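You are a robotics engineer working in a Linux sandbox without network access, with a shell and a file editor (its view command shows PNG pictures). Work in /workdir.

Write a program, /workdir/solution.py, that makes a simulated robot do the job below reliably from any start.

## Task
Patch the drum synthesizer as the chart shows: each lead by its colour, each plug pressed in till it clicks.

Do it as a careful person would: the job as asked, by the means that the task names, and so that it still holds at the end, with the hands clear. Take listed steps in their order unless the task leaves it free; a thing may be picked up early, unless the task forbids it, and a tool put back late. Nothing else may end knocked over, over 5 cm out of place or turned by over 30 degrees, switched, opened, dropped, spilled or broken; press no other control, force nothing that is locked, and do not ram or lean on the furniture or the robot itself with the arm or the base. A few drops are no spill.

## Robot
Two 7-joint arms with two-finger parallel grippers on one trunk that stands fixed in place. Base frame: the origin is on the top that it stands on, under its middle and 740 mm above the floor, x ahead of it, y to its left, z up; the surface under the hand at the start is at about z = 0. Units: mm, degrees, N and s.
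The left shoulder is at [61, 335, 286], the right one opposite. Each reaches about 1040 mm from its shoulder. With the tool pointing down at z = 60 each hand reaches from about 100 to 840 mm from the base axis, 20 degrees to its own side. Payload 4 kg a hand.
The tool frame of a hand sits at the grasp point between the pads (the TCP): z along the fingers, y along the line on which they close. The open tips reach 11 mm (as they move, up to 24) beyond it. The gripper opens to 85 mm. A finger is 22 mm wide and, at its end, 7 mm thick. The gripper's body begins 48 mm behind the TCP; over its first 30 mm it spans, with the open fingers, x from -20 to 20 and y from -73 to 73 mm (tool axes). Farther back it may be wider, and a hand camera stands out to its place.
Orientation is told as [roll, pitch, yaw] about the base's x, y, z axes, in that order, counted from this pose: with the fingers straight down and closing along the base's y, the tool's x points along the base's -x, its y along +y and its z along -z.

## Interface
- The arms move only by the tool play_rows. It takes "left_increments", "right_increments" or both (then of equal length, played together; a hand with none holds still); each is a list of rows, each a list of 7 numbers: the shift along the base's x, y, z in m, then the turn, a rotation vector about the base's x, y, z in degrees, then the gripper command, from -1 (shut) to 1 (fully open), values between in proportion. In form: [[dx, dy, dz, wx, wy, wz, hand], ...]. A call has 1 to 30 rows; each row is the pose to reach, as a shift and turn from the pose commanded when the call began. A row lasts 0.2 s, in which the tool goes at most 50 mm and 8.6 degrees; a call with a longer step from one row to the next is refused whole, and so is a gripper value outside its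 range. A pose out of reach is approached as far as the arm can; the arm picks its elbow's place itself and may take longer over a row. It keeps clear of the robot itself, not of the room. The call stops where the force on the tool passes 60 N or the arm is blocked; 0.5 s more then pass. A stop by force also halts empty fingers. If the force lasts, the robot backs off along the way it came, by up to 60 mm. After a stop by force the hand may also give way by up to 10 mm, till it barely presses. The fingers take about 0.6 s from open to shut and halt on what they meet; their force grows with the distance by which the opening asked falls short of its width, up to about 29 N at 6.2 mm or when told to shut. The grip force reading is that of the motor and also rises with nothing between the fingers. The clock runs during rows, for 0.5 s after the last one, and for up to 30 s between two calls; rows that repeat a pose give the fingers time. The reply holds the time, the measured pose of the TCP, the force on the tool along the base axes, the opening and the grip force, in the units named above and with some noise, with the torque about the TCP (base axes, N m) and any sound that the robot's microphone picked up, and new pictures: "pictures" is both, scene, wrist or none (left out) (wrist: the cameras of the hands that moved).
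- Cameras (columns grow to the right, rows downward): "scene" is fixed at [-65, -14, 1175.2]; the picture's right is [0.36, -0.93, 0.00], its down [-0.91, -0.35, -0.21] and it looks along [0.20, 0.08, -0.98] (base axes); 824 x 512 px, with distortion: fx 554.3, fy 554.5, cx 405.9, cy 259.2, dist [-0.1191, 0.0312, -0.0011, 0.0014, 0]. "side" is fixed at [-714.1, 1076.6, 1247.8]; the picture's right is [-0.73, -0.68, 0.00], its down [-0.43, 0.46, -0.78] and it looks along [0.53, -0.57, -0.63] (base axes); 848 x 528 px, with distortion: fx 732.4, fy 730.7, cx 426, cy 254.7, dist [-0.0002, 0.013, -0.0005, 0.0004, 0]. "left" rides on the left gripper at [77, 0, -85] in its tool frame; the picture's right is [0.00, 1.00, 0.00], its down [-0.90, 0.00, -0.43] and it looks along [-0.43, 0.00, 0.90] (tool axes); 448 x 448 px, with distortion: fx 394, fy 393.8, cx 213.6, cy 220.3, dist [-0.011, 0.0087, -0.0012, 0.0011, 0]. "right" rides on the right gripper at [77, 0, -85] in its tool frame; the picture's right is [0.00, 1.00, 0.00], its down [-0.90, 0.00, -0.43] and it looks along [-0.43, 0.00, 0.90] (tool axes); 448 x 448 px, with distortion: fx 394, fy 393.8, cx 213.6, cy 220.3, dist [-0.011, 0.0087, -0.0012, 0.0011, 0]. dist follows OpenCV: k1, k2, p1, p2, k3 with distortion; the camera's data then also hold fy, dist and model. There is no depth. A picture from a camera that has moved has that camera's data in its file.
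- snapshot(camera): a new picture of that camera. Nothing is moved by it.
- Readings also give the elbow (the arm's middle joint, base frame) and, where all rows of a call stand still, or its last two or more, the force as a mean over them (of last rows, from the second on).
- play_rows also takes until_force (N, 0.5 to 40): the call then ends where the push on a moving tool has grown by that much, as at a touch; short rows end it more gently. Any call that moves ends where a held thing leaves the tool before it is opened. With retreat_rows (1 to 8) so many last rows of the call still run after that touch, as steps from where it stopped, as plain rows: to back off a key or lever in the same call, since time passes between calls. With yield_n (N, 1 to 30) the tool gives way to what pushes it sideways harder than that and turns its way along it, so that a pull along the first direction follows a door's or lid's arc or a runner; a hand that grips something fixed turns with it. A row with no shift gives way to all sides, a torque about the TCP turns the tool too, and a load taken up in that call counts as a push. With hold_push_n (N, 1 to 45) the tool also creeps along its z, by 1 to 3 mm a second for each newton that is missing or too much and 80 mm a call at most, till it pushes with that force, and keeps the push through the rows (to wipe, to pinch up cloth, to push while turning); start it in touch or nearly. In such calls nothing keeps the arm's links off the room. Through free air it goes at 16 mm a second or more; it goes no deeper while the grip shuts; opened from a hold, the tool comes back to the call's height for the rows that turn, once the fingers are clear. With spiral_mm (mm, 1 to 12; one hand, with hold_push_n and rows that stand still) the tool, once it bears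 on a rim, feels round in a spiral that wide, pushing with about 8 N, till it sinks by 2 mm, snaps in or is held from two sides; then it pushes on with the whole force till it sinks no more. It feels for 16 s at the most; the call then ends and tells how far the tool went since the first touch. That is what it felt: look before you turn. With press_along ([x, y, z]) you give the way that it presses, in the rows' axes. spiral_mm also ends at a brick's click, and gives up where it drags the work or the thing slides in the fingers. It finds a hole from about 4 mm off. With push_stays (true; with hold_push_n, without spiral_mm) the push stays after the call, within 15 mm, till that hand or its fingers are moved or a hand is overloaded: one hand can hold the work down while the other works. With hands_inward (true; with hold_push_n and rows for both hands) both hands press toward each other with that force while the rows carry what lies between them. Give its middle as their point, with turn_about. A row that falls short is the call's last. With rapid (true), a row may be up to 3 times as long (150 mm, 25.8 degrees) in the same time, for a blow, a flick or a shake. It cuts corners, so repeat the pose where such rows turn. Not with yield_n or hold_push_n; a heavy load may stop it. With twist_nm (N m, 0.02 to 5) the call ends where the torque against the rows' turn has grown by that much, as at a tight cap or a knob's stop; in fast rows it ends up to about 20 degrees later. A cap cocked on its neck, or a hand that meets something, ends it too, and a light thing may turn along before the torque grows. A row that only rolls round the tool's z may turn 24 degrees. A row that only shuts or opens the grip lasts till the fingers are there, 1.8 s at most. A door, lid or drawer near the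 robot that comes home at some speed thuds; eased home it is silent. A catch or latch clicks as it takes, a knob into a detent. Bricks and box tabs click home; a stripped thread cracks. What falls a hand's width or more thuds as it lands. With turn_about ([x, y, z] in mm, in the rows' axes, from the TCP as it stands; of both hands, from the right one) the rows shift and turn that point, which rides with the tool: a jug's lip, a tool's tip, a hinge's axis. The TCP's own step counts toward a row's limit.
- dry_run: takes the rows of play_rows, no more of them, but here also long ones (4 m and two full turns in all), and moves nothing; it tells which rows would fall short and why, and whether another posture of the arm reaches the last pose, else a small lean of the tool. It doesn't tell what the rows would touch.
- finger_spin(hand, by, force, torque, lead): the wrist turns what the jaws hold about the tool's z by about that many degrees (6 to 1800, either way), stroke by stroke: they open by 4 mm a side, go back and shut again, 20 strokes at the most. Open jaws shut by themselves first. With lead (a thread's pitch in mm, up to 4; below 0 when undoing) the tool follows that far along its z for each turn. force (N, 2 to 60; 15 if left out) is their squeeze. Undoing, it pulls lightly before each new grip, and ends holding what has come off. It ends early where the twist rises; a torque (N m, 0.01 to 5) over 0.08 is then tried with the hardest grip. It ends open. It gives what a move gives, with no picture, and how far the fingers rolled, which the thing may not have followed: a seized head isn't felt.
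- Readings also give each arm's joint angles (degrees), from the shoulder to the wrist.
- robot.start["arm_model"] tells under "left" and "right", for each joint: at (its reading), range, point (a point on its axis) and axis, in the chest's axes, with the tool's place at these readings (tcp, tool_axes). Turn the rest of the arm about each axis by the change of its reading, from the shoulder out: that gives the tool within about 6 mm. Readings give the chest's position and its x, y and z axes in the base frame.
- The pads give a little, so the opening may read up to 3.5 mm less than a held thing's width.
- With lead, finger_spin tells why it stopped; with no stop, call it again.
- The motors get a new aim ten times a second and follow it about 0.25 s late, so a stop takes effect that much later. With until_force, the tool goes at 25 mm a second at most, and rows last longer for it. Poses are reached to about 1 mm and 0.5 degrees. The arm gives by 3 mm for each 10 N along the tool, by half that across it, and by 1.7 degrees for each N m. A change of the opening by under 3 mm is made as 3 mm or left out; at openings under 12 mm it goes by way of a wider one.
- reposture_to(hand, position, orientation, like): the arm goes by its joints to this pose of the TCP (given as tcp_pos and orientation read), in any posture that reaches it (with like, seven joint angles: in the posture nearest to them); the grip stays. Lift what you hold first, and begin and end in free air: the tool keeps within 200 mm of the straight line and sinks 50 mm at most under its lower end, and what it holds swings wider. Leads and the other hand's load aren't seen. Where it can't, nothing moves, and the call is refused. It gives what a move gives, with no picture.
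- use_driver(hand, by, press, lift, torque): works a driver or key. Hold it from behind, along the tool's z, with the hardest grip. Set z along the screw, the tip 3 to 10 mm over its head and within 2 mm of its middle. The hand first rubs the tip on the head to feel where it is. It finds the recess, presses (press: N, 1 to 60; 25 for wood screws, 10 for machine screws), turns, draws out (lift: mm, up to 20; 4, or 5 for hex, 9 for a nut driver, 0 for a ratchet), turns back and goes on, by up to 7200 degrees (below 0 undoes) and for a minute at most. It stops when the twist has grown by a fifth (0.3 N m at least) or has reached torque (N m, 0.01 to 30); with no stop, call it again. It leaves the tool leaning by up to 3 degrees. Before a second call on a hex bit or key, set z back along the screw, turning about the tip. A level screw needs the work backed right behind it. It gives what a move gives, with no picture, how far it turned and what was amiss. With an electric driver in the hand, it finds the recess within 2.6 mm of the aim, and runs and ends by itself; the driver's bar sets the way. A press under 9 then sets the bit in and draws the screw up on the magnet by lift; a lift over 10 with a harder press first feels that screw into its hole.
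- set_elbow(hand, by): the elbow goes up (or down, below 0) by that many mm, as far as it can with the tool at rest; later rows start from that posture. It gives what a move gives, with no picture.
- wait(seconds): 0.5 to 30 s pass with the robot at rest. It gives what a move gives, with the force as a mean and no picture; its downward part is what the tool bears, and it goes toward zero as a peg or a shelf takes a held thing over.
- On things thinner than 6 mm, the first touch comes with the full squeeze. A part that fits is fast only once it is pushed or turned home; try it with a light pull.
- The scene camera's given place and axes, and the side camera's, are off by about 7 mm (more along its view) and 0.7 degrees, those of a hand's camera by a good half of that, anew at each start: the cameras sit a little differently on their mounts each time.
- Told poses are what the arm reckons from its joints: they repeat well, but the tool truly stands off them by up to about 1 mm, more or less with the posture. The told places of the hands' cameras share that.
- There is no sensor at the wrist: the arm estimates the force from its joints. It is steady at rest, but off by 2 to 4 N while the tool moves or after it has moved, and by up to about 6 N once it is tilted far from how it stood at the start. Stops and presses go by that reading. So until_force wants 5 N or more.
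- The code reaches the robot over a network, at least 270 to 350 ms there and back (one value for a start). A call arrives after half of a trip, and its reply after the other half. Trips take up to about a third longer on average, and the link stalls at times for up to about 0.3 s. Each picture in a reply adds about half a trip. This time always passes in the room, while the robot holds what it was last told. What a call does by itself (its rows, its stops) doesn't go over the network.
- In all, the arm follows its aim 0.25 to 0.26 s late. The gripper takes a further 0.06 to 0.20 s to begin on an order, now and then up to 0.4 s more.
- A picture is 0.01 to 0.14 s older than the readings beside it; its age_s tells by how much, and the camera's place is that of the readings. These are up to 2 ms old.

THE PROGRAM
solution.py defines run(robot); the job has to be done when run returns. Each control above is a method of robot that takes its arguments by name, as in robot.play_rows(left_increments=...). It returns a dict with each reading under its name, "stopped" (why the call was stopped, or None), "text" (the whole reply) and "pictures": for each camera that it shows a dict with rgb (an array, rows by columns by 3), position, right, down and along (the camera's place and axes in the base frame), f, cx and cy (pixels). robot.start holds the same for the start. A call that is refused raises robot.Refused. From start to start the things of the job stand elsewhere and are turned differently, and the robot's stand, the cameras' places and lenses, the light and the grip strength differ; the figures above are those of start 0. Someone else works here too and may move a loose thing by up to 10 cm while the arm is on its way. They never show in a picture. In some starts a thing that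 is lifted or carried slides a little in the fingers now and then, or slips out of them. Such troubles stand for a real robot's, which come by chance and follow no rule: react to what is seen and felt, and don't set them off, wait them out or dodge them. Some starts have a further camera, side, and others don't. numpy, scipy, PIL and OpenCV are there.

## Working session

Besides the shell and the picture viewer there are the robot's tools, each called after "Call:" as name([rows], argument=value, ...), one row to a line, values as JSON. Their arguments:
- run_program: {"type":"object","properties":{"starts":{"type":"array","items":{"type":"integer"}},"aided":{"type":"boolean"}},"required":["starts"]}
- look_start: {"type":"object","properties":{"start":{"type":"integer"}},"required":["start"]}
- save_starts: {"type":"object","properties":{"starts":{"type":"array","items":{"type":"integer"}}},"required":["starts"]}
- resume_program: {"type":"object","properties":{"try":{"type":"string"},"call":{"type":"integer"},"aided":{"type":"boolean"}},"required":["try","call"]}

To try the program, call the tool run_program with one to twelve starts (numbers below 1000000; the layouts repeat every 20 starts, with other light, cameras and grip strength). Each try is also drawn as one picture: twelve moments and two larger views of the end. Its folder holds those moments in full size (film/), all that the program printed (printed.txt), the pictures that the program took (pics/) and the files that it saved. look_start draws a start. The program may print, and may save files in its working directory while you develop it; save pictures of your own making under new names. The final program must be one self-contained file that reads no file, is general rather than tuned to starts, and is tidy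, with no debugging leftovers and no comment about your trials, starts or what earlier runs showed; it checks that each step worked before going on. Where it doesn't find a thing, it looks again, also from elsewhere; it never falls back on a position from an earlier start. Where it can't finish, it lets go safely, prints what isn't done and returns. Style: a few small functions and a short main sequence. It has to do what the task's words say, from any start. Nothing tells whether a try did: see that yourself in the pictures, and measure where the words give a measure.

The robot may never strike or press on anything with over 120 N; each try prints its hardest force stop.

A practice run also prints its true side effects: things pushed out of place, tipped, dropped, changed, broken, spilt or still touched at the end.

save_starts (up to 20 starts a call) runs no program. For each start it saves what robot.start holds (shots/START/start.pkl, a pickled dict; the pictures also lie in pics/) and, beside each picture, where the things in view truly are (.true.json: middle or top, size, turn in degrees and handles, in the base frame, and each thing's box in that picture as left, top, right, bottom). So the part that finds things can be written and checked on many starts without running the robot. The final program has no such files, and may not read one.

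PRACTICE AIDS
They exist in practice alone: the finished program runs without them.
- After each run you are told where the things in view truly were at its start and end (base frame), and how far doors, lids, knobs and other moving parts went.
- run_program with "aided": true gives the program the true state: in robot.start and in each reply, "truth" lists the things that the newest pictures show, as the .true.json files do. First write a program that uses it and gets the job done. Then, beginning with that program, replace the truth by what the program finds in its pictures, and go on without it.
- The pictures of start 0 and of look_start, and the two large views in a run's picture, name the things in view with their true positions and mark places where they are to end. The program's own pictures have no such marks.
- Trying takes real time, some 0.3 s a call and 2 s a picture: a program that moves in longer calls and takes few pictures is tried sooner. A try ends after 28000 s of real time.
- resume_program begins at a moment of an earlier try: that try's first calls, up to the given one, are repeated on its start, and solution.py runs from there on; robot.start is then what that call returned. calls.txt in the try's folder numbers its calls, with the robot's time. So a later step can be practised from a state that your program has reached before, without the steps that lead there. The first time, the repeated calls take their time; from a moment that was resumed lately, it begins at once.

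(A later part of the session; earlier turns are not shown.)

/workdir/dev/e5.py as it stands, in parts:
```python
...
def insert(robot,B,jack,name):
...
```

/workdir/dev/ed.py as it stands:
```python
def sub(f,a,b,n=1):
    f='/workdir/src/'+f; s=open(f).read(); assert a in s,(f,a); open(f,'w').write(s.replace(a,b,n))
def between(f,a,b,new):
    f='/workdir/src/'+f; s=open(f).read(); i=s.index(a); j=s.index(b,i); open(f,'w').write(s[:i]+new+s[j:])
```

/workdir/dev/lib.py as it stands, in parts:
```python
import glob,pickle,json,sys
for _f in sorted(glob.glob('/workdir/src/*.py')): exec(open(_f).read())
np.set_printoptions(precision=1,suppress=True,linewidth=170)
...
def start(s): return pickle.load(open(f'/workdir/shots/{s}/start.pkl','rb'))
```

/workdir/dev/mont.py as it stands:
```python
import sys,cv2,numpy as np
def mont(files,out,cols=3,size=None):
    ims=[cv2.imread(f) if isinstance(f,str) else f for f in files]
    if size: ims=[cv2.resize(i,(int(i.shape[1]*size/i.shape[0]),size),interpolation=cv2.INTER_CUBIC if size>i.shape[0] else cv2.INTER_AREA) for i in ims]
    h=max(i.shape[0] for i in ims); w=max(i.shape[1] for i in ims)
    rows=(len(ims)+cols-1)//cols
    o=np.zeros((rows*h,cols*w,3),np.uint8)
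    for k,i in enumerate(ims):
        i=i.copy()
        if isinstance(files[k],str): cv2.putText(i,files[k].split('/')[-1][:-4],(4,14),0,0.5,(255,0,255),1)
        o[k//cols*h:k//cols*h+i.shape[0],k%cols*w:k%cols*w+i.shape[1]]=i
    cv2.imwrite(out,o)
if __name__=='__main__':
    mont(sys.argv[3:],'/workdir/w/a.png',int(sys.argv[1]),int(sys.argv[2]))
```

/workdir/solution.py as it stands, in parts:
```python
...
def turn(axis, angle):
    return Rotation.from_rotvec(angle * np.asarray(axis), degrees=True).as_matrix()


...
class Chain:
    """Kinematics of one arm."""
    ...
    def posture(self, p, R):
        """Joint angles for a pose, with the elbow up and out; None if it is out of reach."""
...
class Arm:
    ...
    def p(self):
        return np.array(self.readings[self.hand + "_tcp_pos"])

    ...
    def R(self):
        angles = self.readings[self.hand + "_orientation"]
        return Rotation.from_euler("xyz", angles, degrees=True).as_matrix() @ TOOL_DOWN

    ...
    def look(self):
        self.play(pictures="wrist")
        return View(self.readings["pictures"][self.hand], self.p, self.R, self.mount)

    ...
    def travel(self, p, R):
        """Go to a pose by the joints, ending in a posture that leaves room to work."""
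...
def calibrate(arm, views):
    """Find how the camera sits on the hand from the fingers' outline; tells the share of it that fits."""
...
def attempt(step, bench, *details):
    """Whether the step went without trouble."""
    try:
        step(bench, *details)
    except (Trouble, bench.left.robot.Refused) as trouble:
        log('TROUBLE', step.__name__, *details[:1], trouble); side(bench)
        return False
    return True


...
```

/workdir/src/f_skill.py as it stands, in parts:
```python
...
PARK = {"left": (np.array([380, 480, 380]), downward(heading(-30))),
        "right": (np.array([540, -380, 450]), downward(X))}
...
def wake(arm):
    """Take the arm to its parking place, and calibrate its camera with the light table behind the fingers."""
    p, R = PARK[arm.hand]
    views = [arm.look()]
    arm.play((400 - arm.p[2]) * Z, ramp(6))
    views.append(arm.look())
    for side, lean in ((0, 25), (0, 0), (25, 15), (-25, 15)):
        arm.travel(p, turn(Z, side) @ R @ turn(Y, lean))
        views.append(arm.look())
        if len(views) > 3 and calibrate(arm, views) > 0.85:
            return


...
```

```bash
cd /workdir; for d in runs/020_start*; do echo $d; grep -E '^(CAL|FOUND|REFUSED)' $d/log.txt | cut -c1-110; done; python3 dev/mont.py 4 380 runs/020_start113/v005.png runs/020_start113/v007.png runs/020_start113/v012.png runs/020_start113/v014.png runs/020_start1002/v005.png runs/020_start1002/v007.png runs/020_start1002/v012.png runs/020_start1002/v014.png
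```

```text
runs/020_start1002
CAL left 4 0.98 [0.5, 3.0, -0.0, 0.2, -0.1, 0.3]
CAL right 4 0.98 [3.8, 5.8, -8.9, 0.0, -0.1, -0.3]
FOUND 10 [209.5, 165.8, 50.0] -7.77 [{'name': 'drum synthesizer', 'centre': [233.0, 163.0, 32.0], 'size': [348
runs/020_start113
CAL left 4 0.98 [-1.3, -0.9, -4.9, 0.2, -0.1, -0.3]
CAL right 4 0.92 [3.7, -4.7, 12.8, 0.0, 0.4, 0.2]
FOUND 12 [235.6, 61.9, 50.0] -7.69 [{'name': 'drum synthesizer', 'centre': [263.0, 59.0, 32.0], 'size': [348.0
runs/020_start115
CAL left 4 0.98 [0.8, -0.5, -1.6, -0.0, 0.3, 0.6]
CAL right 4 0.92 [4.5, 3.1, 13.9, 0.1, -0.1, -0.0]
FOUND 12 [223.3, 52.2, 50.0] -2.13 [{'name': 'drum synthesizer', 'centre': [247.0, 52.0, 32.0], 'size': [348.0
runs/020_start133
CAL left 4 0.98 [-1.3, 1.9, -0.5, 0.2, 0.2, 0.3]
CAL right 4 0.96 [-3.4, -0.1, -1.2, 0.1, -0.1, -0.0]
FOUND 12 [237.7, 62.8, 50.0] -7.88 [{'name': 'drum synthesizer', 'centre': [263.0, 59.0, 32.0], 'size': [348.0
runs/020_start153
CAL left 4 0.98 [-1.1, -2.2, 1.6, 0.2, -0.1, -0.0]
CAL right 4 0.98 [1.3, -2.2, -5.6, 0.2, 0.1, -0.2]
FOUND 12 [237.0, 62.7, 50.0] -7.77 [{'name': 'drum synthesizer', 'centre': [263.0, 59.0, 32.0], 'size': [348.0
runs/020_start173
CAL left 4 0.9 [0.4, 2.6, -2.1, 0.1, -0.1, -0.2]
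CAL right 4 0.96 [-0.7, 3.2, 2.7, -0.0, 0.2, 0.0]
FOUND 12 [236.2, 62.6, 50.0] -7.81 [{'name': 'drum synthesizer', 'centre': [263.0, 59.0, 32.0], 'size': [348.0
```

View /workdir/w/a.png

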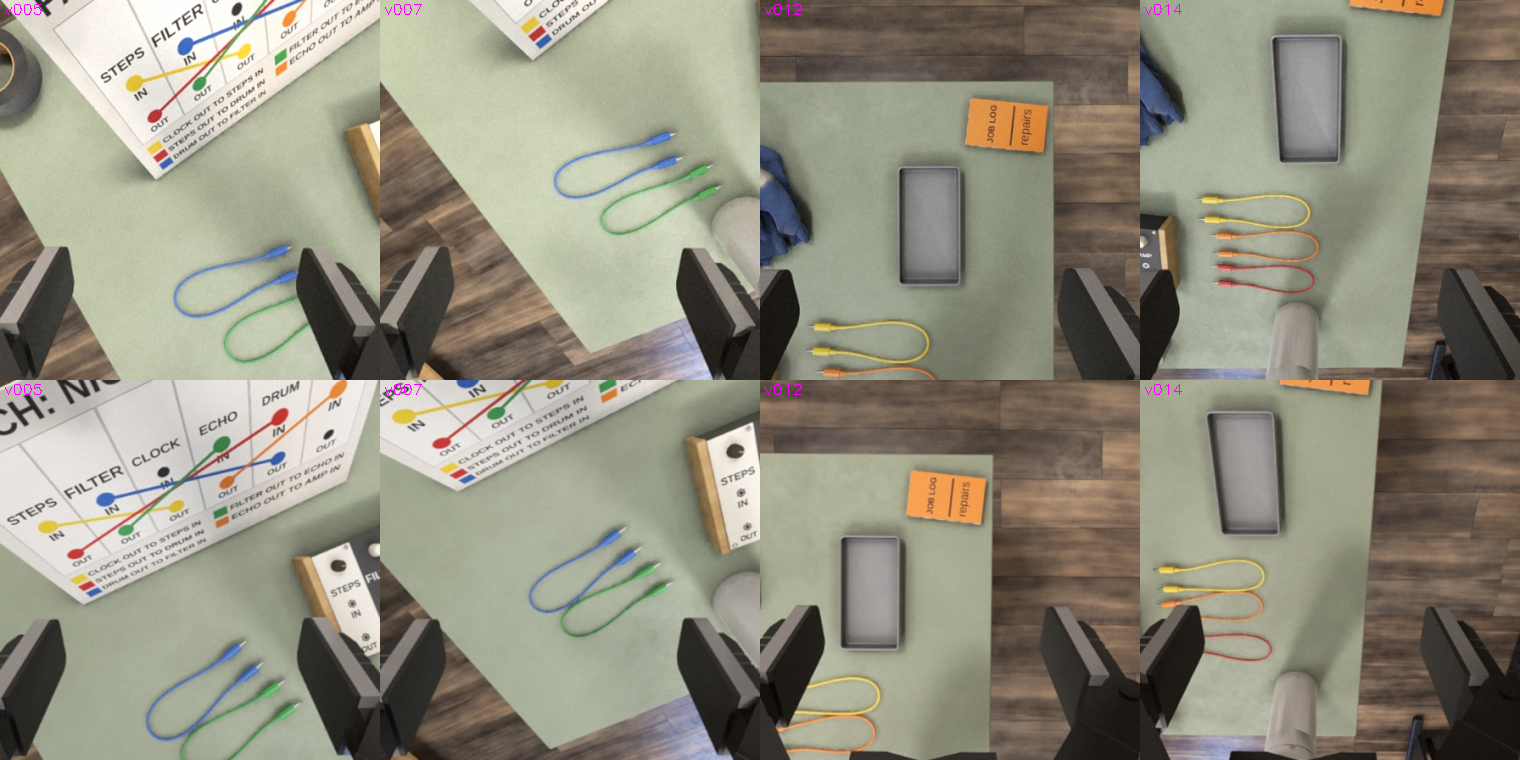

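```bash
cd /workdir && python3 - <<'E'
import sys; sys.path.insert(0,'dev')
from ed import *
sub('f_skill.py','''    for side, lean in ((0, 25), (0, 0), (25, 15), (-25, 15)):
        arm.travel(p, turn(Z, side) @ R @ turn(Y, lean))
        views.append(arm.look())
        if len(views) > 3 and calibrate(arm, views) > 0.85:
            return
''','''    for outward, lean in ((0, 25), (45, 15), (0, 0), (25, 0), (-25, 15)):
        arm.travel(p, turn(Z, outward * arm.chain.side) @ R @ turn(Y, lean))
        views.append(arm.look())
        if len(views) >= 5 and calibrate(arm, views) > 0.85:
            return
''')
E
python3 - <<'E'
exec(open('/workdir/dev/lib.py').read())
for h in ('left','right'):
    c=Chain(start(0),h); p,R=PARK[h]
    print(h,[c.posture(p.astype(float),turn(Z,a*c.side)@R@turn(Y,l)) for a,l in ((0, 25), (45, 15), (0, 0), (25, 0), (-25, 15))])
E
cp -r src src_021
cat > dev/tidy.py <<'E'
import glob,re,ast
s=''.join(open(f).read() for f in sorted(glob.glob('/workdir/src/*.py')))
s=re.sub(r"^ *(if bench\.panel: )?log\('.*\n",'',s,flags=re.M)
s=s.replace(' as trouble:\n        return False',':\n        return False')
s=s.rstrip('\n')+'\n'
open('/workdir/solution.py','w').write(s)
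t=ast.parse(s)
names=[n.id for n in ast.walk(t) if isinstance(n,ast.Name) and isinstance(n.ctx,ast.Load)]+[n.attr for n in ast.walk(t) if isinstance(n,ast.Attribute)]
for n in ast.walk(t):
    if isinstance(n,(ast.FunctionDef,ast.ClassDef)) and n.name not in names and not n.name.startswith('__'): print('unused def',n.name)
    if isinstance(n,ast.Name) and isinstance(n.ctx,ast.Store) and n.id not in names and n.id!='_': print('unused name',n.id,n.lineno)
import builtins
defined={n.id for n in ast.walk(t) if isinstance(n,ast.Name) and isinstance(n.ctx,ast.Store)}|{n.name for n in ast.walk(t) if isinstance(n,(ast.FunctionDef,ast.ClassDef,ast.ExceptHandler))}|{n.arg for n in ast.walk(t) if isinstance(n,ast.arg)}|{(a.asname or a.name) for n in ast.walk(t) if isinstance(n,(ast.Import,ast.ImportFrom)) for a in n.names}|set(dir(builtins))
print('undefined',{n.id for n in ast.walk(t) if isinstance(n,ast.Name)}-defined)
for i,l in enumerate(s.split('\n'),1):
    if len(l)>120: print('long',i,len(l))
print(len(s.split('\n')),'lines; triple blanks',s.count('\n\n\n\n'))
E
python3 dev/tidy.py; grep -n -E "log\(|side\(|trouble" solution.py
```

```text
left [array([-107.7,   -0.7,  -59.4,   98.8,  -25.7,   77.4,   83.1]), array([-60.4,  -5.2, -28.3,  99.3,  -7.2,  71. ,  18.4]), array([-72.3,  11. , -57.3,  86.1,   9.2,  87.9,  45.2]), array([-68.6,   9.9, -51.8,  86.2,   7.7,  87.7,  21.9]), array([-89.2,  11.3, -61.5,  88.6,  -5. ,  84.2,  83.7])]
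right [array([-58.3,  12.6, -64. ,  78.6,  13.1,  70.8,  -4.1]), array([-28.5,  21.6, -49.3,  62.4,  29.6,  94.8, -58. ]), array([-24.2,  30.4, -43. ,  45.7,  21.5, 109.7,  -7. ]), array([-23.4,  29.9, -40.6,  45.8,  20.1, 109.4, -31.2]), array([-46.1,  22.8, -58.3,  63.8,  14.8,  88.8,  19. ])]
unused def run
undefined set()
984 lines; triple blanks 0
268:    log, seen = np.log(image + 12), image.sum(2) > 0
287:    log = cv2.GaussianBlur(np.log(view.sample(points, view.rgb.mean(2).astype(np.float32)) + 15), (0, 0), 0.8)
752:def beside(jack, height, aside=120):
760:    move_together({left: beside(bench.panel.jacks[jack], 280), right: above(bench.panel.jacks[jack] + 70 * X, 250)})
763:        move_together({left: beside(bench.panel.jacks[jack], upper), right: above(bench.panel.jacks[jack], lower)})
771:        bench.left.move(*beside(jack, 150, 200 - jack[1]))
918:    """Whether the step went without trouble."""
972:    except (Trouble, robot.Refused) as trouble:
973:        print("No lead is patched:", trouble)
```

```bash
cd /workdir && python3 -m py_compile solution.py && cp solution.py dev/final_021.py && grep -n -B3 -A1 '^# ------' solution.py | grep -v '^--' | awk 'NR%5!=0' | cut -c1-90 | head -60; grep -n '#' solution.py | grep -v '# -----' | cut -c1-150
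```

```text
27-    """A step did not work; the message says which."""
28-
29-
30:# ---------------------------------------------------------------- geometry
63-    return np.stack([a, b, 0 * a], -1) + centre
64-
65-
66:# ---------------------------------------------------------------- arms and their camer
246-                            arm.mount, loss="soft_l1", f_scale=0.5)
247-        arm.mount = fit.x
248-    return (np.abs(fit.fun[:len(points)]) < 0.8).mean()
249:# ---------------------------------------------------------------- seeing the synthesi
319-    return Panel(fit, fit[2]), list(jack)
320-
321-
322:# ---------------------------------------------------------------- seeing plugs
400-    raise Trouble("the hanging plug was not seen")
401-
402-
403:# ---------------------------------------------------------------- reading the chart
436-    return None
437-
438-
439:# ---------------------------------------------------------------- looking round
526-            + [plug for plug in high if panel.gap(plug[0]) < 8 and abs((plug[0] - pane
527-
528-
529:# ---------------------------------------------------------------- picking up
643-        arm.grip(26)
644-
645-
646:# ---------------------------------------------------------------- turning a plug upri
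740-    move_together({left: (HANGING + 110 * Z, level), right: (HANGING + [10, -120, 175]
741-
742-
743:# ---------------------------------------------------------------- plugging in
886-    pull_hard(bench, jack, hole, 14.5)
887-
888-
889:# ---------------------------------------------------------------- the job
19:FINGERTIP = 24.0                                # beyond the TCP, with the fingers nearly shut
22:JACKS = np.array([[ROW_GAP * (0.5 - row), PITCH * (2.5 - module), 0]       # IN, OUT, IN, OUT, ...
330:    hue -= np.interp(value, [0.5, 0.96, 1], [-2, 2.5, 7])        # hues drift with brightness, most where red clips
356:    flank = np.minimum(contrast[:, :2].max(1), contrast[:, :2].min(1) + 0.3)        # one may lie beside another plug
531:PIN_GRIP = np.array([13, 0, 17])        # the front of the plug's body in the left tool's frame
532:HAND = np.array([[0, 0, 10, 8], [0, 0, -20, 26], [0, 0, -60, 42], [0, 0, -110, 45], [70, 0, -100, 38],  # spheres:
533:                 [-40, 0, -85, 25], [0, 0, -170, 45], [0, 0, -240, 45], [0, 0, -310, 55]])            # x, y, z, radius
648:GRIP_LEAN, PIN_TIP = 12, np.array([4.4, 0, 44.8])      # the plug's slant and tip in the right tool's frame
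649:OFFER = turn(Y, -30) @ -Z               # where the pin points as it is handed over
650:FACE = np.cross(OFFER, Y)               # the side from which the right hand comes
652:HANGING = np.array([372, -70, 215])     # about where the lower plug of a hanging lead is
806:        if not arm.readings["stopped"]:         # the commanded pose is still down there
847:    if right.play(15 * Z, ramp(8)) == "pop":    # it was home after all
849:    if right.p[2] < height + 12.8:          # the arm sags: the synthesizer hangs on the plug
```

Call:
run_program(starts=[200,202,203,204,205,206,208,209,211,212,213,214])

```text
start 200: the program ran to its end; ended at 1009 s after 460 calls; force stops 0; side effects: none; picture: runs/021_start200/film.png
truly, at the start (base frame, mm): yellow patch lead middle [351.0, -323.0, 3.0]; yellow patch plug middle [308.0, -228.0, 6.0], turned 21.0 degrees; yellow patch plug middle [347.0, -219.0, 6.0], turned 16.0 degrees; red patch lead middle [186.0, -303.0, 3.0]; red patch plug middle [164.0, -200.0, 6.0], turned 10.0 degrees; red patch plug middle [204.0, -199.0, 6.0], turned 4.0 degrees; blue patch lead middle [259.0, 496.0, 3.0]; blue patch plug middle [280.0, 393.0, 6.0], turned -172.0 degrees; blue patch plug middle [240.0, 393.0, 6.0], turned -177.0 degrees; green patch lead middle [163.0, 448.0, 3.0]; green patch plug middle [185.0, 346.0, 6.0], turned -172.0 degrees; green patch plug middle [145.0, 345.0, 6.0], turned -177.0 degrees; orange patch lead middle [256.0, -309.0, 3.0]; orange patch plug middle [232.0, -207.0, 6.0], turned 10.0 degrees; orange patch plug middle [272.0, -205.0, 6.0], turned 4.0 degrees; grey brush tray middle [515.0, -365.0, 11.0], turned -90.0 degrees
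truly, at the end (base frame, mm): yellow patch lead middle [145.0, 130.0, 70.0]; yellow patch plug middle [176.0, 65.0, 61.0], turned -85.0 degrees; yellow patch plug middle [202.0, 180.0, 61.0], turned 8.0 degrees; red patch lead middle [173.0, 48.0, 76.0]; red patch plug middle [155.0, 171.0, 62.0], turned 7.0 degrees; red patch plug middle [244.0, -31.0, 61.0], turned -88.0 degrees; blue patch lead middle [158.0, 39.0, 85.0]; blue patch plug middle [197.0, -41.0, 61.0], turned -98.0 degrees; blue patch plug middle [212.0, 128.0, 61.0], turned 20.0 degrees; green patch lead middle [153.0, 49.0, 95.0]; green patch plug middle [233.0, 22.0, 61.0], turned -91.0 degrees; green patch plug middle [165.0, 118.0, 61.0], turned 18.0 degrees; orange patch lead middle [216.0, -34.0, 86.0]; orange patch plug middle [186.0, 12.0, 61.0], turned 5.0 degrees; orange patch plug middle [255.0, -84.0, 61.0], turned -90.0 degrees; patch chart middle [528.0, 327.0, 133.0], turned -91.0 degrees
All leads are patched.

start 202: the program ran to its end; ended at 1032 s after 472 calls; force stops 1, the hardest at 60 N; side effects: none; picture: runs/021_start202/film.png
truly, at the start (base frame, mm): yellow patch lead middle [333.0, -207.0, 3.0]; yellow patch plug middle [309.0, -104.0, 6.0], turned 3.0 degrees; yellow patch plug middle [349.0, -104.0, 6.0], turned 2.0 degrees; red patch lead middle [171.0, -209.0, 3.0]; red patch plug middle [162.0, -105.0, 6.0], turned 2.0 degrees; red patch plug middle [202.0, -109.0, 6.0], turned -4.0 degrees; blue patch lead middle [226.0, 561.0, 3.0]; blue patch plug middle [261.0, 462.0, 6.0], turned -164.0 degrees; blue patch plug middle [221.0, 456.0, 6.0], turned -169.0 degrees; green patch lead middle [155.0, 542.0, 3.0]; green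 patch plug middle [184.0, 442.0, 6.0], turned -167.0 degrees; green patch plug middle [145.0, 438.0, 6.0], turned -172.0 degrees; orange patch lead middle [268.0, -199.0, 3.0]; orange patch plug middle [237.0, -100.0, 6.0], turned 27.0 degrees; orange patch plug middle [276.0, -93.0, 6.0], turned 12.0 degrees; patch chart middle [506.0, 399.0, 133.0], turned -95.0 degrees
truly, at the end (base frame, mm): yellow patch lead middle [183.0, 244.0, 70.0]; yellow patch plug middle [250.0, 297.0, 61.0], turned -6.0 degrees; yellow patch plug middle [188.0, 197.0, 61.0], turned -88.0 degrees; red patch lead middle [181.0, 180.0, 76.0]; red patch plug middle [202.0, 303.0, 61.0], turned 4.0 degrees; red patch plug middle [220.0, 83.0, 61.0], turned -92.0 degrees; blue patch lead middle [166.0, 173.0, 82.0]; blue patch plug middle [173.0, 89.0, 61.0], turned -99.0 degrees; blue patch plug middle [243.0, 243.0, 61.0], turned 18.0 degrees; green patch lead middle [161.0, 178.0, 98.0]; green patch plug middle [228.0, 136.0, 61.0], turned -88.0 degrees; orange patch lead middle [194.0, 85.0, 87.0]; orange patch plug middle [180.0, 143.0, 61.0], turned 4.0 degrees; orange patch plug middle [213.0, 29.0, 61.0], turned -90.0 degrees; patch chart middle [506.0, 399.0, 133.0], turned -95.0 degrees
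All leads are patched.

start 203: the program ran to its end; ended at 977 s after 459 calls; force stops 0; side effects: none; picture: runs/021_start203/film.png
truly, at the start (base frame, mm): yellow patch lead middle [318.0, -313.0, 3.0]; yellow patch plug middle [304.0, -209.0, 6.0], turned 3.0 degrees; yellow patch plug middle [344.0, -212.0, 6.0], turned -2.0 degrees; red patch lead middle [214.0, -304.0, 5.0]; red patch plug middle [160.0, -214.0, 6.0], turned 42.0 degrees; red patch plug middle [198.0, -200.0, 6.0], turned 23.0 degrees; blue patch lead middle [270.0, 478.0, 3.0]; blue patch plug middle [284.0, 374.0, 6.0], turned -176.0 degrees; blue patch plug middle [244.0, 377.0, 6.0], turned 179.0 degrees; green patch lead middle [184.0, 465.0, 3.0]; green patch plug middle [183.0, 361.0, 6.0], turned 176.0 degrees; green patch plug middle [144.0, 369.0, 6.0], turned 171.0 degrees; orange patch lead middle [255.0, -310.0, 4.0]; orange patch plug middle [235.0, -206.0, 6.0], turned 19.0 degrees; orange patch plug middle [275.0, -206.0, 6.0], turned 2.0 degrees; patch chart middle [506.0, 274.0, 133.0], turned -89.0 degrees
truly, at the end (base frame, mm): yellow patch lead middle [169.0, 111.0, 73.0]; yellow patch plug middle [231.0, 172.0, 61.0], turned -1.0 degrees; yellow patch plug middle [184.0, 63.0, 61.0], turned -86.0 degrees; red patch lead middle [197.0, 42.0, 76.0]; red patch plug middle [183.0, 171.0, 61.0], turned 5.0 degrees; red patch plug middle [234.0, -44.0, 61.0], turned -88.0 degrees; blue patch lead middle [166.0, 38.0, 84.0]; blue patch plug middle [186.0, -45.0, 61.0], turned -96.0 degrees; blue patch plug middle [232.0, 118.0, 61.0], turned 26.0 degrees; green patch lead middle [162.0, 43.0, 88.0]; green patch plug middle [233.0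, 10.0, 61.0], turned -88.0 degrees; green patch plug middle [184.0, 117.0, 61.0], turned 28.0 degrees; orange patch lead middle [160.0, -59.0, 115.0]; orange patch plug middle [234.0, -98.0, 61.0], turned -95.0 degrees; orange patch plug middle [185.0, 9.0, 61.0], turned 10.0 degrees; patch chart middle [506.0, 274.0, 133.0], turned -89.0 degrees
All leads are patched.

start 204: the program ran to its end; ended at 1077 s after 484 calls; force stops 0; side effects: none; picture: runs/021_start204/film.png
truly, at the start (base frame, mm): yellow patch lead middle [335.0, -379.0, 3.0]; yellow patch plug middle [305.0, -279.0, 6.0], turned 14.0 degrees; yellow patch plug middle [344.0, -275.0, 6.0], turned 8.0 degrees; red patch lead middle [188.0, -357.0, 3.0]; red patch plug middle [164.0, -255.0, 6.0], turned 12.0 degrees; red patch plug middle [204.0, -253.0, 6.0], turned 5.0 degrees; blue patch lead middle [255.0, 423.0, 3.0]; blue patch plug middle [264.0, 319.0, 6.0], turned -179.0 degrees; blue patch plug middle [224.0, 323.0, 6.0], turned 176.0 degrees; green patch lead middle [166.0, 365.0, 3.0]; green patch plug middle [192.0, 264.0, 6.0], turned -169.0 degrees; green patch plug middle [152.0, 262.0, 6.0], turned -174.0 degrees; orange patch lead middle [256.0, -360.0, 3.0]; orange patch plug middle [235.0, -257.0, 6.0], turned 7.0 degrees; orange patch plug middle [275.0, -257.0, 6.0], turned 2.0 degrees; patch chart middle [503.0, 221.0, 133.0], turned -91.0 degrees
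truly, at the end (base frame, mm): yellow patch lead middle [183.0, 78.0, 70.0]; yellow patch plug middle [236.0, 147.0, 61.0], turned 0.0 degrees; yellow patch plug middle [204.0, 33.0, 61.0], turned -89.0 degrees; red patch lead middle [199.0, 18.0, 87.0]; red patch plug middle [189.0, 140.0, 61.0], turned -2.0 degrees; red patch plug middle [267.0, -67.0, 61.0], turned -87.0 degrees; blue patch lead middle [184.0, 6.0, 86.0]; blue patch plug middle [220.0, -74.0, 61.0], turned -90.0 degrees; blue patch plug middle [244.0, 93.0, 61.0], turned 18.0 degrees; green patch lead middle [181.0, 17.0, 98.0]; orange patch lead middle [196.0, -87.0, 117.0]; orange patch plug middle [275.0, -121.0, 61.0], turned -90.0 degrees; orange patch plug middle [212.0, -20.0, 61.0], turned 9.0 degrees; patch chart middle [503.0, 221.0, 133.0], turned -91.0 degrees; grey brush tray middle [515.0, -415.0, 11.0], turned -90.0 degrees
All leads are patched.

start 205: the program ran to its end; ended at 1022 s after 478 calls; force stops 0; side effects: none; picture: runs/021_start205/film.png
truly, at the start (base frame, mm): yellow patch lead middle [273.0, -210.0, 3.0]; yellow patch plug middle [253.0, -106.0, 6.0], turned 9.0 degrees; yellow patch plug middle [293.0, -106.0, 6.0], turned 2.0 degrees; red patch lead middle [124.0, -203.0, 3.0]; red patch plug middle [112.0, -99.0, 6.0], turned 4.0 degrees; red patch plug middle [152.0, -102.0, 6.0], turned -2.0 degrees; blue patch lead middle [185.0, 559.0, 4.0]; blue patch plug middle [233.0, 466.0, 6.0], turned -153.0 degrees; blue patch plug middle [195.0, 455.0, 6.0], turned -178.0 degrees; green patch lead middle [151.0, 509.0, 3.0]; orange patch lead middle [205.0, -210.0, 3.0]; orange patch plug middle [185.0, -106.0, 6.0],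 turned 8.0 degrees; orange patch plug middle [225.0, -106.0, 6.0], turned 2.0 degrees; grey brush tray middle [465.0, -265.0, 11.0], turned -90.0 degrees; job log pad middle [625.0, -390.0, 6.0], turned -6.0 degrees; blue band t-shirt middle [505.0, 31.0, 35.0], its own corners (two of the hem, then the upper outer ends) [[510.0, 112.0, 2.0], [528.0, 36.0, 1.0], [407.0, 15.0, 1.0], [578.0, 92.0, 3.0]], the middle of its top edge [452.0, -61.0, 2.0], 17% lying open
truly, at the end (base frame, mm): yellow patch lead middle [142.0, 233.0, 65.0]; yellow patch plug middle [198.0, 296.0, 61.0], turned -48.0 degrees; yellow patch plug middle [158.0, 184.0, 61.0], turned -85.0 degrees; red patch lead middle [155.0, 168.0, 74.0]; red patch plug middle [150.0, 292.0, 61.0], turned 3.0 degrees; red patch plug middle [215.0, 81.0, 61.0], turned -91.0 degrees; blue patch lead middle [140.0, 161.0, 84.0]; blue patch plug middle [167.0, 77.0, 61.0], turned -105.0 degrees; blue patch plug middle [202.0, 242.0, 61.0], turned 8.0 degrees; green patch lead middle [147.0, 187.0, 90.0]; green patch plug middle [211.0, 135.0, 61.0], turned -108.0 degrees; green patch plug middle [154.0, 238.0, 61.0], turned 50.0 degrees; orange patch lead middle [190.0, 80.0, 86.0]; orange patch plug middle [163.0, 131.0, 61.0], turned 6.0 degrees; orange patch plug middle [219.0, 27.0, 61.0], turned -91.0 degrees; patch chart middle [484.0, 394.0, 133.0], turned -87.0 degrees
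All leads are patched.

start 206: the program ran to its end; ended at 1009 s after 472 calls; force stops 0; side effects: none; picture: runs/021_start206/film.png
truly, at the start (base frame, mm): yellow patch lead middle [331.0, -173.0, 3.0]; yellow patch plug middle [307.0, -70.0, 6.0], turned 10.0 degrees; yellow patch plug middle [347.0, -69.0, 6.0], turned 4.0 degrees; red patch lead middle [180.0, -218.0, 3.0]; red patch plug middle [163.0, -115.0, 6.0], turned 7.0 degrees; red patch plug middle [202.0, -116.0, 6.0], turned 1.0 degrees; blue patch lead middle [238.0, 583.0, 3.0]; blue patch plug middle [271.0, 484.0, 6.0], turned -165.0 degrees; blue patch plug middle [231.0, 479.0, 6.0], turned -170.0 degrees; green patch lead middle [176.0, 534.0, 3.0]; green patch plug middle [198.0, 432.0, 6.0], turned -172.0 degrees; green patch plug middle [158.0, 431.0, 6.0], turned -177.0 degrees; orange patch lead middle [256.0, -190.0, 3.0]; orange patch plug middle [233.0, -88.0, 6.0], turned 9.0 degrees; orange patch plug middle [273.0, -87.0, 6.0], turned 4.0 degrees; patch chart middle [547.0, 388.0, 133.0], turned -88.0 degrees
truly, at the end (base frame, mm): yellow patch lead middle [178.0, 275.0, 72.0]; yellow patch plug middle [198.0, 206.0, 61.0], turned -90.0 degrees; yellow patch plug middle [243.0, 315.0, 61.0], turned -16.0 degrees; red patch lead middle [188.0, 190.0, 79.0]; red patch plug middle [195.0, 314.0, 61.0], turned -6.0 degrees; red patch plug middle [249.0, 100.0, 61.0], turned -92.0 degrees; blue patch lead middle [178.0, 186.0, 90.0]; blue patch plug middle [201.0, 98.0, 61.0], turned -101.0 degrees; blue patch plug middle [244.0, 262.0, 61.0], turned 13.0 degrees; green patch lead middle [185.0, 180.0, 72.0]; green patch plug middle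 [196.0, 260.0, 61.0], turned -6.0 degrees; green patch plug middle [247.0, 153.0, 61.0], turned -88.0 degrees; orange patch lead middle [217.0, 98.0, 97.0]; orange patch plug middle [199.0, 152.0, 61.0], turned 8.0 degrees; orange patch plug middle [250.0, 46.0, 61.0], turned -88.0 degrees; patch chart middle [547.0, 388.0, 133.0], turned -88.0 degrees
All leads are patched.

start 208: the program ran to its end; ended at 1056 s after 483 calls; force stops 0; side effects: none; picture: runs/021_start208/film.png
truly, at the start (base frame, mm): yellow patch lead middle [324.0, -303.0, 3.0]; yellow patch plug middle [304.0, -200.0, 6.0], turned 8.0 degrees; yellow patch plug middle [344.0, -200.0, 6.0], turned 2.0 degrees; red patch lead middle [185.0, -311.0, 3.0]; red patch plug middle [166.0, -208.0, 6.0], turned 8.0 degrees; red patch plug middle [206.0, -208.0, 6.0], turned 2.0 degrees; blue patch lead middle [298.0, 421.0, 3.0]; blue patch plug middle [273.0, 319.0, 6.0], turned 162.0 degrees; blue patch plug middle [237.0, 336.0, 6.0], turned 157.0 degrees; green patch lead middle [143.0, 435.0, 3.0]; green patch plug middle [184.0, 339.0, 6.0], turned -161.0 degrees; green patch plug middle [145.0, 331.0, 6.0], turned -166.0 degrees; orange patch lead middle [255.0, -310.0, 3.0]; orange patch plug middle [235.0, -207.0, 6.0], turned 8.0 degrees; orange patch plug middle [275.0, -207.0, 6.0], turned 2.0 degrees; blue band t-shirt middle [555.0, -69.0, 35.0], its own corners (two of the hem, then the upper outer ends) [[560.0, 11.0, 2.0], [578.0, -64.0, 1.0], [457.0, -86.0, 1.0], [628.0, -9.0, 3.0]], the middle of its top edge [502.0, -161.0, 2.0], 17% lying open
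truly, at the end (base frame, mm): yellow patch lead middle [169.0, 164.0, 71.0]; yellow patch plug middle [186.0, 97.0, 61.0], turned -84.0 degrees; yellow patch plug middle [233.0, 206.0, 61.0], turned 4.0 degrees; red patch lead middle [179.0, 81.0, 76.0]; red patch plug middle [185.0, 205.0, 61.0], turned 0.0 degrees; red patch plug middle [236.0, -10.0, 61.0], turned -89.0 degrees; blue patch lead middle [166.0, 76.0, 87.0]; blue patch plug middle [188.0, -11.0, 61.0], turned -104.0 degrees; blue patch plug middle [234.0, 152.0, 61.0], turned 22.0 degrees; green patch lead middle [164.0, 81.0, 110.0]; green patch plug middle [235.0, 44.0, 61.0], turned -89.0 degrees; green patch plug middle [186.0, 151.0, 61.0], turned 5.0 degrees; orange patch lead middle [206.0, -8.0, 87.0]; orange patch plug middle [187.0, 44.0, 61.0], turned 2.0 degrees; orange patch plug middle [236.0, -64.0, 61.0], turned -91.0 degrees; patch chart middle [516.0, 314.0, 133.0], turned -88.0 degrees
All leads are patched.

start 209: the program ran to its end; ended at 991 s after 464 calls; force stops 0; side effects: none; picture: runs/021_start209/film.png
truly, at the start (base frame, mm): yellow patch lead middle [328.0, -270.0, 3.0]; yellow patch plug middle [309.0, -167.0, 6.0], turned 7.0 degrees; yellow patch plug middle [349.0, -168.0, 6.0], turned 1.0 degrees; red patch lead middle [169.0, -246.0, 3.0]; red patch plug middle [160.0, -141.0, 6.0], turned 2.0 degrees; red patch plug middle [200.0, -145.0, 6.0], turned -4.0 degrees; blue patch lead middle [275.0, 537.0, 3.0]; blue patch plug middle [275.0, 433.0, 6.0], turned 177.0 degrees; blue patch plug middle [236.0, 440.0, 6.0], turned 171.0 degrees; green patch lead middle [145.0, 477.0, 3.0]; green patch plug middle [192.0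, 383.0, 6.0], turned -157.0 degrees; green patch plug middle [153.0, 373.0, 6.0], turned -162.0 degrees; orange patch lead middle [259.0, -238.0, 3.0]; orange patch plug middle [239.0, -136.0, 6.0], turned 8.0 degrees; orange patch plug middle [278.0, -135.0, 6.0], turned 2.0 degrees; patch chart middle [510.0, 343.0, 133.0], turned -99.0 degrees
truly, at the end (base frame, mm): yellow patch lead middle [177.0, 165.0, 69.0]; yellow patch plug middle [228.0, 235.0, 61.0], turned 4.0 degrees; yellow patch plug middle [195.0, 122.0, 61.0], turned -86.0 degrees; red patch lead middle [192.0, 106.0, 79.0]; red patch plug middle [180.0, 228.0, 61.0], turned 6.0 degrees; red patch plug middle [257.0, 21.0, 61.0], turned -90.0 degrees; blue patch lead middle [176.0, 93.0, 82.0]; blue patch plug middle [209.0, 15.0, 61.0], turned -98.0 degrees; blue patch plug middle [235.0, 182.0, 61.0], turned 18.0 degrees; green patch lead middle [171.0, 105.0, 100.0]; green patch plug middle [249.0, 74.0, 61.0], turned -90.0 degrees; green patch plug middle [188.0, 175.0, 61.0], turned 15.0 degrees; orange patch lead middle [230.0, 19.0, 89.0]; orange patch plug middle [202.0, 68.0, 61.0], turned 7.0 degrees; orange patch plug middle [264.0, -33.0, 61.0], turned -90.0 degrees; patch chart middle [510.0, 343.0, 133.0], turned -99.0 degrees
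All leads are patched.

start 211: the program ran to its end; ended at 1000 s after 460 calls; force stops 1, the hardest at 60 N; side effects: none; picture: runs/021_start211/film.png
truly, at the start (base frame, mm): yellow patch lead middle [348.0, -300.0, 3.0]; yellow patch plug middle [310.0, -203.0, 6.0], turned 19.0 degrees; yellow patch plug middle [349.0, -195.0, 6.0], turned 13.0 degrees; red patch lead middle [191.0, -315.0, 3.0]; red patch plug middle [164.0, -214.0, 6.0], turned 16.0 degrees; red patch plug middle [203.0, -210.0, 6.0], turned 8.0 degrees; blue patch lead middle [267.0, 435.0, 3.0]; blue patch plug middle [272.0, 331.0, 6.0], turned 180.0 degrees; blue patch plug middle [233.0, 336.0, 6.0], turned 175.0 degrees; green patch lead middle [156.0, 449.0, 3.0]; green patch plug middle [185.0, 348.0, 6.0], turned -167.0 degrees; green patch plug middle [145.0, 345.0, 6.0], turned -172.0 degrees; orange patch lead middle [258.0, -310.0, 3.0]; orange patch plug middle [235.0, -207.0, 6.0], turned 5.0 degrees; orange patch plug middle [275.0, -207.0, 6.0], turned 2.0 degrees; patch chart middle [539.0, 273.0, 133.0], turned -100.0 degrees
truly, at the end (base frame, mm): yellow patch lead middle [200.0, 144.0, 71.0]; yellow patch plug middle [214.0, 77.0, 61.0], turned -88.0 degrees; yellow patch plug middle [270.0, 181.0, 61.0], turned 6.0 degrees; red patch lead middle [207.0, 61.0, 77.0]; red patch plug middle [222.0, 185.0, 61.0], turned 2.0 degrees; red patch plug middle [254.0, -34.0, 61.0], turned -92.0 degrees; blue patch lead middle [187.0, 52.0, 96.0]; blue patch plug middle [206.0, -31.0, 61.0], turned -94.0 degrees; blue patch plug middle [266.0, 127.0, 61.0], turned 10.0 degrees; green patch lead middle [190.0, 57.0, 95.0]; green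 patch plug middle [257.0, 20.0, 61.0], turned -89.0 degrees; green patch plug middle [218.0, 131.0, 61.0], turned 20.0 degrees; orange patch lead middle [229.0, -33.0, 85.0]; orange patch plug middle [210.0, 23.0, 61.0], turned 6.0 degrees; orange patch plug middle [250.0, -88.0, 61.0], turned -91.0 degrees; patch chart middle [539.0, 273.0, 133.0], turned -100.0 degrees
All leads are patched.

start 212: the program ran to its end; ended at 1051 s after 486 calls; force stops 0; side effects: none; picture: runs/021_start212/film.png
truly, at the start (base frame, mm): yellow patch lead middle [323.0, -251.0, 3.0]; yellow patch plug middle [304.0, -147.0, 6.0], turned 5.0 degrees; yellow patch plug middle [344.0, -148.0, 6.0], turned 0.0 degrees; red patch lead middle [195.0, -267.0, 3.0]; red patch plug middle [165.0, -167.0, 6.0], turned 25.0 degrees; red patch plug middle [204.0, -161.0, 6.0], turned 11.0 degrees; blue patch lead middle [296.0, 521.0, 3.0]; blue patch plug middle [265.0, 421.0, 6.0], turned 159.0 degrees; blue patch plug middle [230.0, 440.0, 6.0], turned 154.0 degrees; green patch lead middle [183.0, 476.0, 3.0]; green patch plug middle [202.0, 373.0, 6.0], turned -173.0 degrees; green patch plug middle [162.0, 373.0, 6.0], turned -178.0 degrees; orange patch lead middle [258.0, -260.0, 3.0]; orange patch plug middle [235.0, -156.0, 6.0], turned 4.0 degrees; orange patch plug middle [275.0, -156.0, 6.0], turned 2.0 degrees; patch chart middle [515.0, 321.0, 133.0], turned -91.0 degrees
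truly, at the end (base frame, mm): yellow patch lead middle [185.0, 183.0, 70.0]; yellow patch plug middle [249.0, 243.0, 61.0], turned 5.0 degrees; yellow patch plug middle [193.0, 139.0, 61.0], turned -87.0 degrees; red patch lead middle [188.0, 123.0, 74.0]; red patch plug middle [201.0, 246.0, 61.0], turned -2.0 degrees; red patch plug middle [234.0, 27.0, 61.0], turned -89.0 degrees; blue patch lead middle [169.0, 115.0, 90.0]; blue patch plug middle [186.0, 31.0, 61.0], turned -89.0 degrees; blue patch plug middle [245.0, 189.0, 61.0], turned 11.0 degrees; green patch lead middle [168.0, 119.0, 95.0]; green patch plug middle [237.0, 81.0, 61.0], turned -91.0 degrees; green patch plug middle [197.0, 192.0, 61.0], turned 19.0 degrees; orange patch lead middle [209.0, 28.0, 85.0]; orange patch plug middle [190.0, 85.0, 61.0], turned 5.0 degrees; orange patch plug middle [230.0, -26.0, 61.0], turned -90.0 degrees; patch chart middle [515.0, 321.0, 133.0], turned -91.0 degrees
All leads are patched.

start 213: the program ran to its end; ended at 1018 s after 483 calls; force stops 0; side effects: none; picture: runs/021_start213/film.png
truly, at the start (base frame, mm): yellow patch lead middle [323.0, -292.0, 3.0]; yellow patch plug middle [309.0, -188.0, 6.0], turned 5.0 degrees; yellow patch plug middle [349.0, -190.0, 6.0], turned -1.0 degrees; red patch lead middle [170.0, -296.0, 3.0]; red patch plug middle [162.0, -191.0, 6.0], turned 1.0 degrees; red patch plug middle [202.0, -196.0, 6.0], turned -5.0 degrees; blue patch lead middle [252.0, 492.0, 3.0]; blue patch plug middle [257.0, 388.0, 6.0], turned 179.0 degrees; blue patch plug middle [218.0, 393.0, 6.0], turned 174.0 degrees; green patch lead middle [161.0, 461.0, 3.0]; green patch plug middle [181.0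, 358.0, 6.0], turned -173.0 degrees; green patch plug middle [141.0, 358.0, 6.0], turned -178.0 degrees; orange patch lead middle [248.0, -306.0, 3.0]; orange patch plug middle [234.0, -202.0, 6.0], turned 5.0 degrees; orange patch plug middle [274.0, -204.0, 6.0], turned -1.0 degrees; patch chart middle [556.0, 295.0, 133.0], turned -84.0 degrees
truly, at the end (base frame, mm): yellow patch lead middle [204.0, 163.0, 78.0]; yellow patch plug middle [217.0, 93.0, 61.0], turned -91.0 degrees; yellow patch plug middle [279.0, 193.0, 61.0], turned 2.0 degrees; red patch lead middle [208.0, 76.0, 88.0]; red patch plug middle [250.0, -21.0, 61.0], turned -92.0 degrees; red patch plug middle [232.0, 199.0, 61.0], turned 6.0 degrees; blue patch lead middle [191.0, 72.0, 102.0]; blue patch plug middle [202.0, -14.0, 61.0], turned -93.0 degrees; blue patch plug middle [272.0, 140.0, 61.0], turned 12.0 degrees; green patch lead middle [193.0, 71.0, 93.0]; green patch plug middle [257.0, 33.0, 61.0], turned -89.0 degrees; green patch plug middle [224.0, 146.0, 61.0], turned 16.0 degrees; orange patch lead middle [225.0, -21.0, 87.0]; orange patch plug middle [210.0, 39.0, 61.0], turned 10.0 degrees; orange patch plug middle [242.0, -74.0, 61.0], turned -90.0 degrees; patch chart middle [556.0, 295.0, 133.0], turned -84.0 degrees
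All leads are patched.

start 214: the program ran to its end; ended at 1041 s after 473 calls; force stops 0; side effects: none; picture: runs/021_start214/film.png
truly, at the start (base frame, mm): yellow patch lead middle [323.0, -310.0, 3.0]; yellow patch plug middle [303.0, -207.0, 6.0], turned 8.0 degrees; yellow patch plug middle [343.0, -207.0, 6.0], turned 2.0 degrees; red patch lead middle [187.0, -309.0, 3.0]; red patch plug middle [167.0, -206.0, 6.0], turned 8.0 degrees; red patch plug middle [207.0, -206.0, 6.0], turned 2.0 degrees; blue patch lead middle [234.0, 468.0, 3.0]; blue patch plug middle [271.0, 371.0, 6.0], turned -162.0 degrees; blue patch plug middle [232.0, 364.0, 6.0], turned -168.0 degrees; green patch lead middle [161.0, 461.0, 3.0]; green patch plug middle [181.0, 358.0, 6.0], turned -173.0 degrees; green patch plug middle [141.0, 358.0, 6.0], turned -178.0 degrees; orange patch lead middle [255.0, -307.0, 3.0]; orange patch plug middle [234.0, -204.0, 6.0], turned 9.0 degrees; orange patch plug middle [274.0, -203.0, 6.0], turned 3.0 degrees; patch chart middle [532.0, 303.0, 133.0], turned -101.0 degrees
truly, at the end (base frame, mm): yellow patch lead middle [185.0, 148.0, 74.0]; yellow patch plug middle [247.0, 212.0, 62.0], turned 1.0 degrees; yellow patch plug middle [204.0, 101.0, 61.0], turned -89.0 degrees; red patch lead middle [193.0, 87.0, 89.0]; red patch plug middle [257.0, -4.0, 61.0], turned -90.0 degrees; red patch plug middle [199.0, 209.0, 61.0], turned 13.0 degrees; blue patch lead middle [192.0, 83.0, 81.0]; blue patch plug middle [209.0, -6.0, 61.0], turned -100.0 degrees; blue patch plug middle [249.0, 158.0, 61.0], turned 15.0 degrees; green patch lead middle [181.0, 85.0, 106.0]; green patch plug middle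 [254.0, 50.0, 61.0], turned -91.0 degrees; green patch plug middle [201.0, 155.0, 61.0], turned 14.0 degrees; orange patch lead middle [230.0, -4.0, 88.0]; orange patch plug middle [207.0, 48.0, 61.0], turned 20.0 degrees; orange patch plug middle [260.0, -58.0, 61.0], turned -104.0 degrees; patch chart middle [532.0, 303.0, 133.0], turned -101.0 degrees
All leads are patched.
```

```bash
cd /workdir; ls runs/021_start204/ runs/021_start204/pics | tail -8; python3 - <<'E'
import glob,cv2,sys
sys.path.insert(0,'dev')
from mont import mont
ims=[]
for d in sorted(glob.glob('runs/021_start*')):
    f=sorted(glob.glob(d+'/pics/*right*.png'))[-1]; i=cv2.imread(f)[70:340]
    cv2.putText(i,d[-3:],(4,16),0,0.6,(255,0,255),2); ims.append(i)
mont(ims,'w/a.png',3,320)
E
```

```text
513_right.json
513_right.png
524_right.json
524_right.png
527_right.json
527_right.png
540_right.json
540_right.png
```

View /workdir/w/a.png

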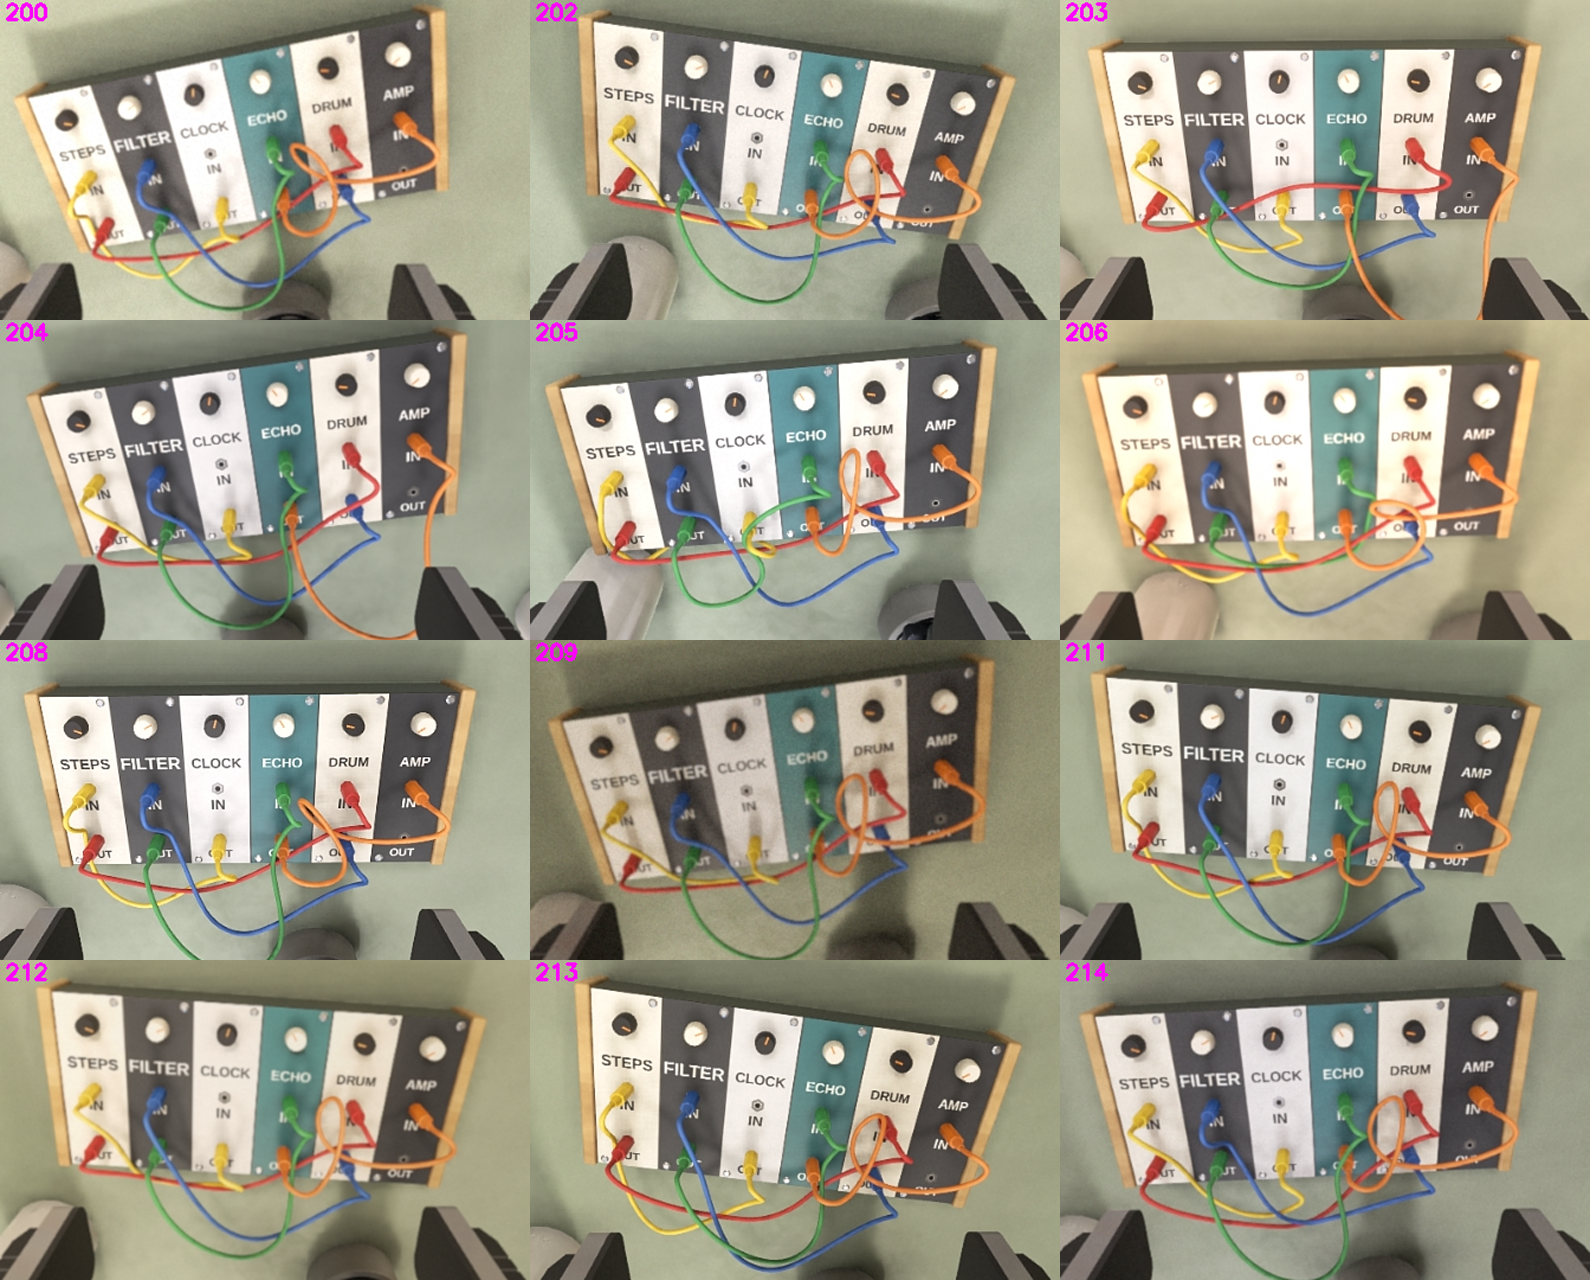

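```bash
cd /workdir && printf '\n\n' >> src/b_arm.py && python3 dev/tidy.py && diff dev/final_021.py solution.py; python3 -m py_compile solution.py && cp solution.py dev/final_022.py; grep -n -E "open\(|pickle|truth|print\(" solution.py
```

```text
unused def run
undefined set()
986 lines; triple blanks 0
248a249,250
> 
> 
975:        print("No lead is patched:", trouble)
985:    print("Not patched: " + ", ".join(undone) if undone else "All leads are patched.")
```

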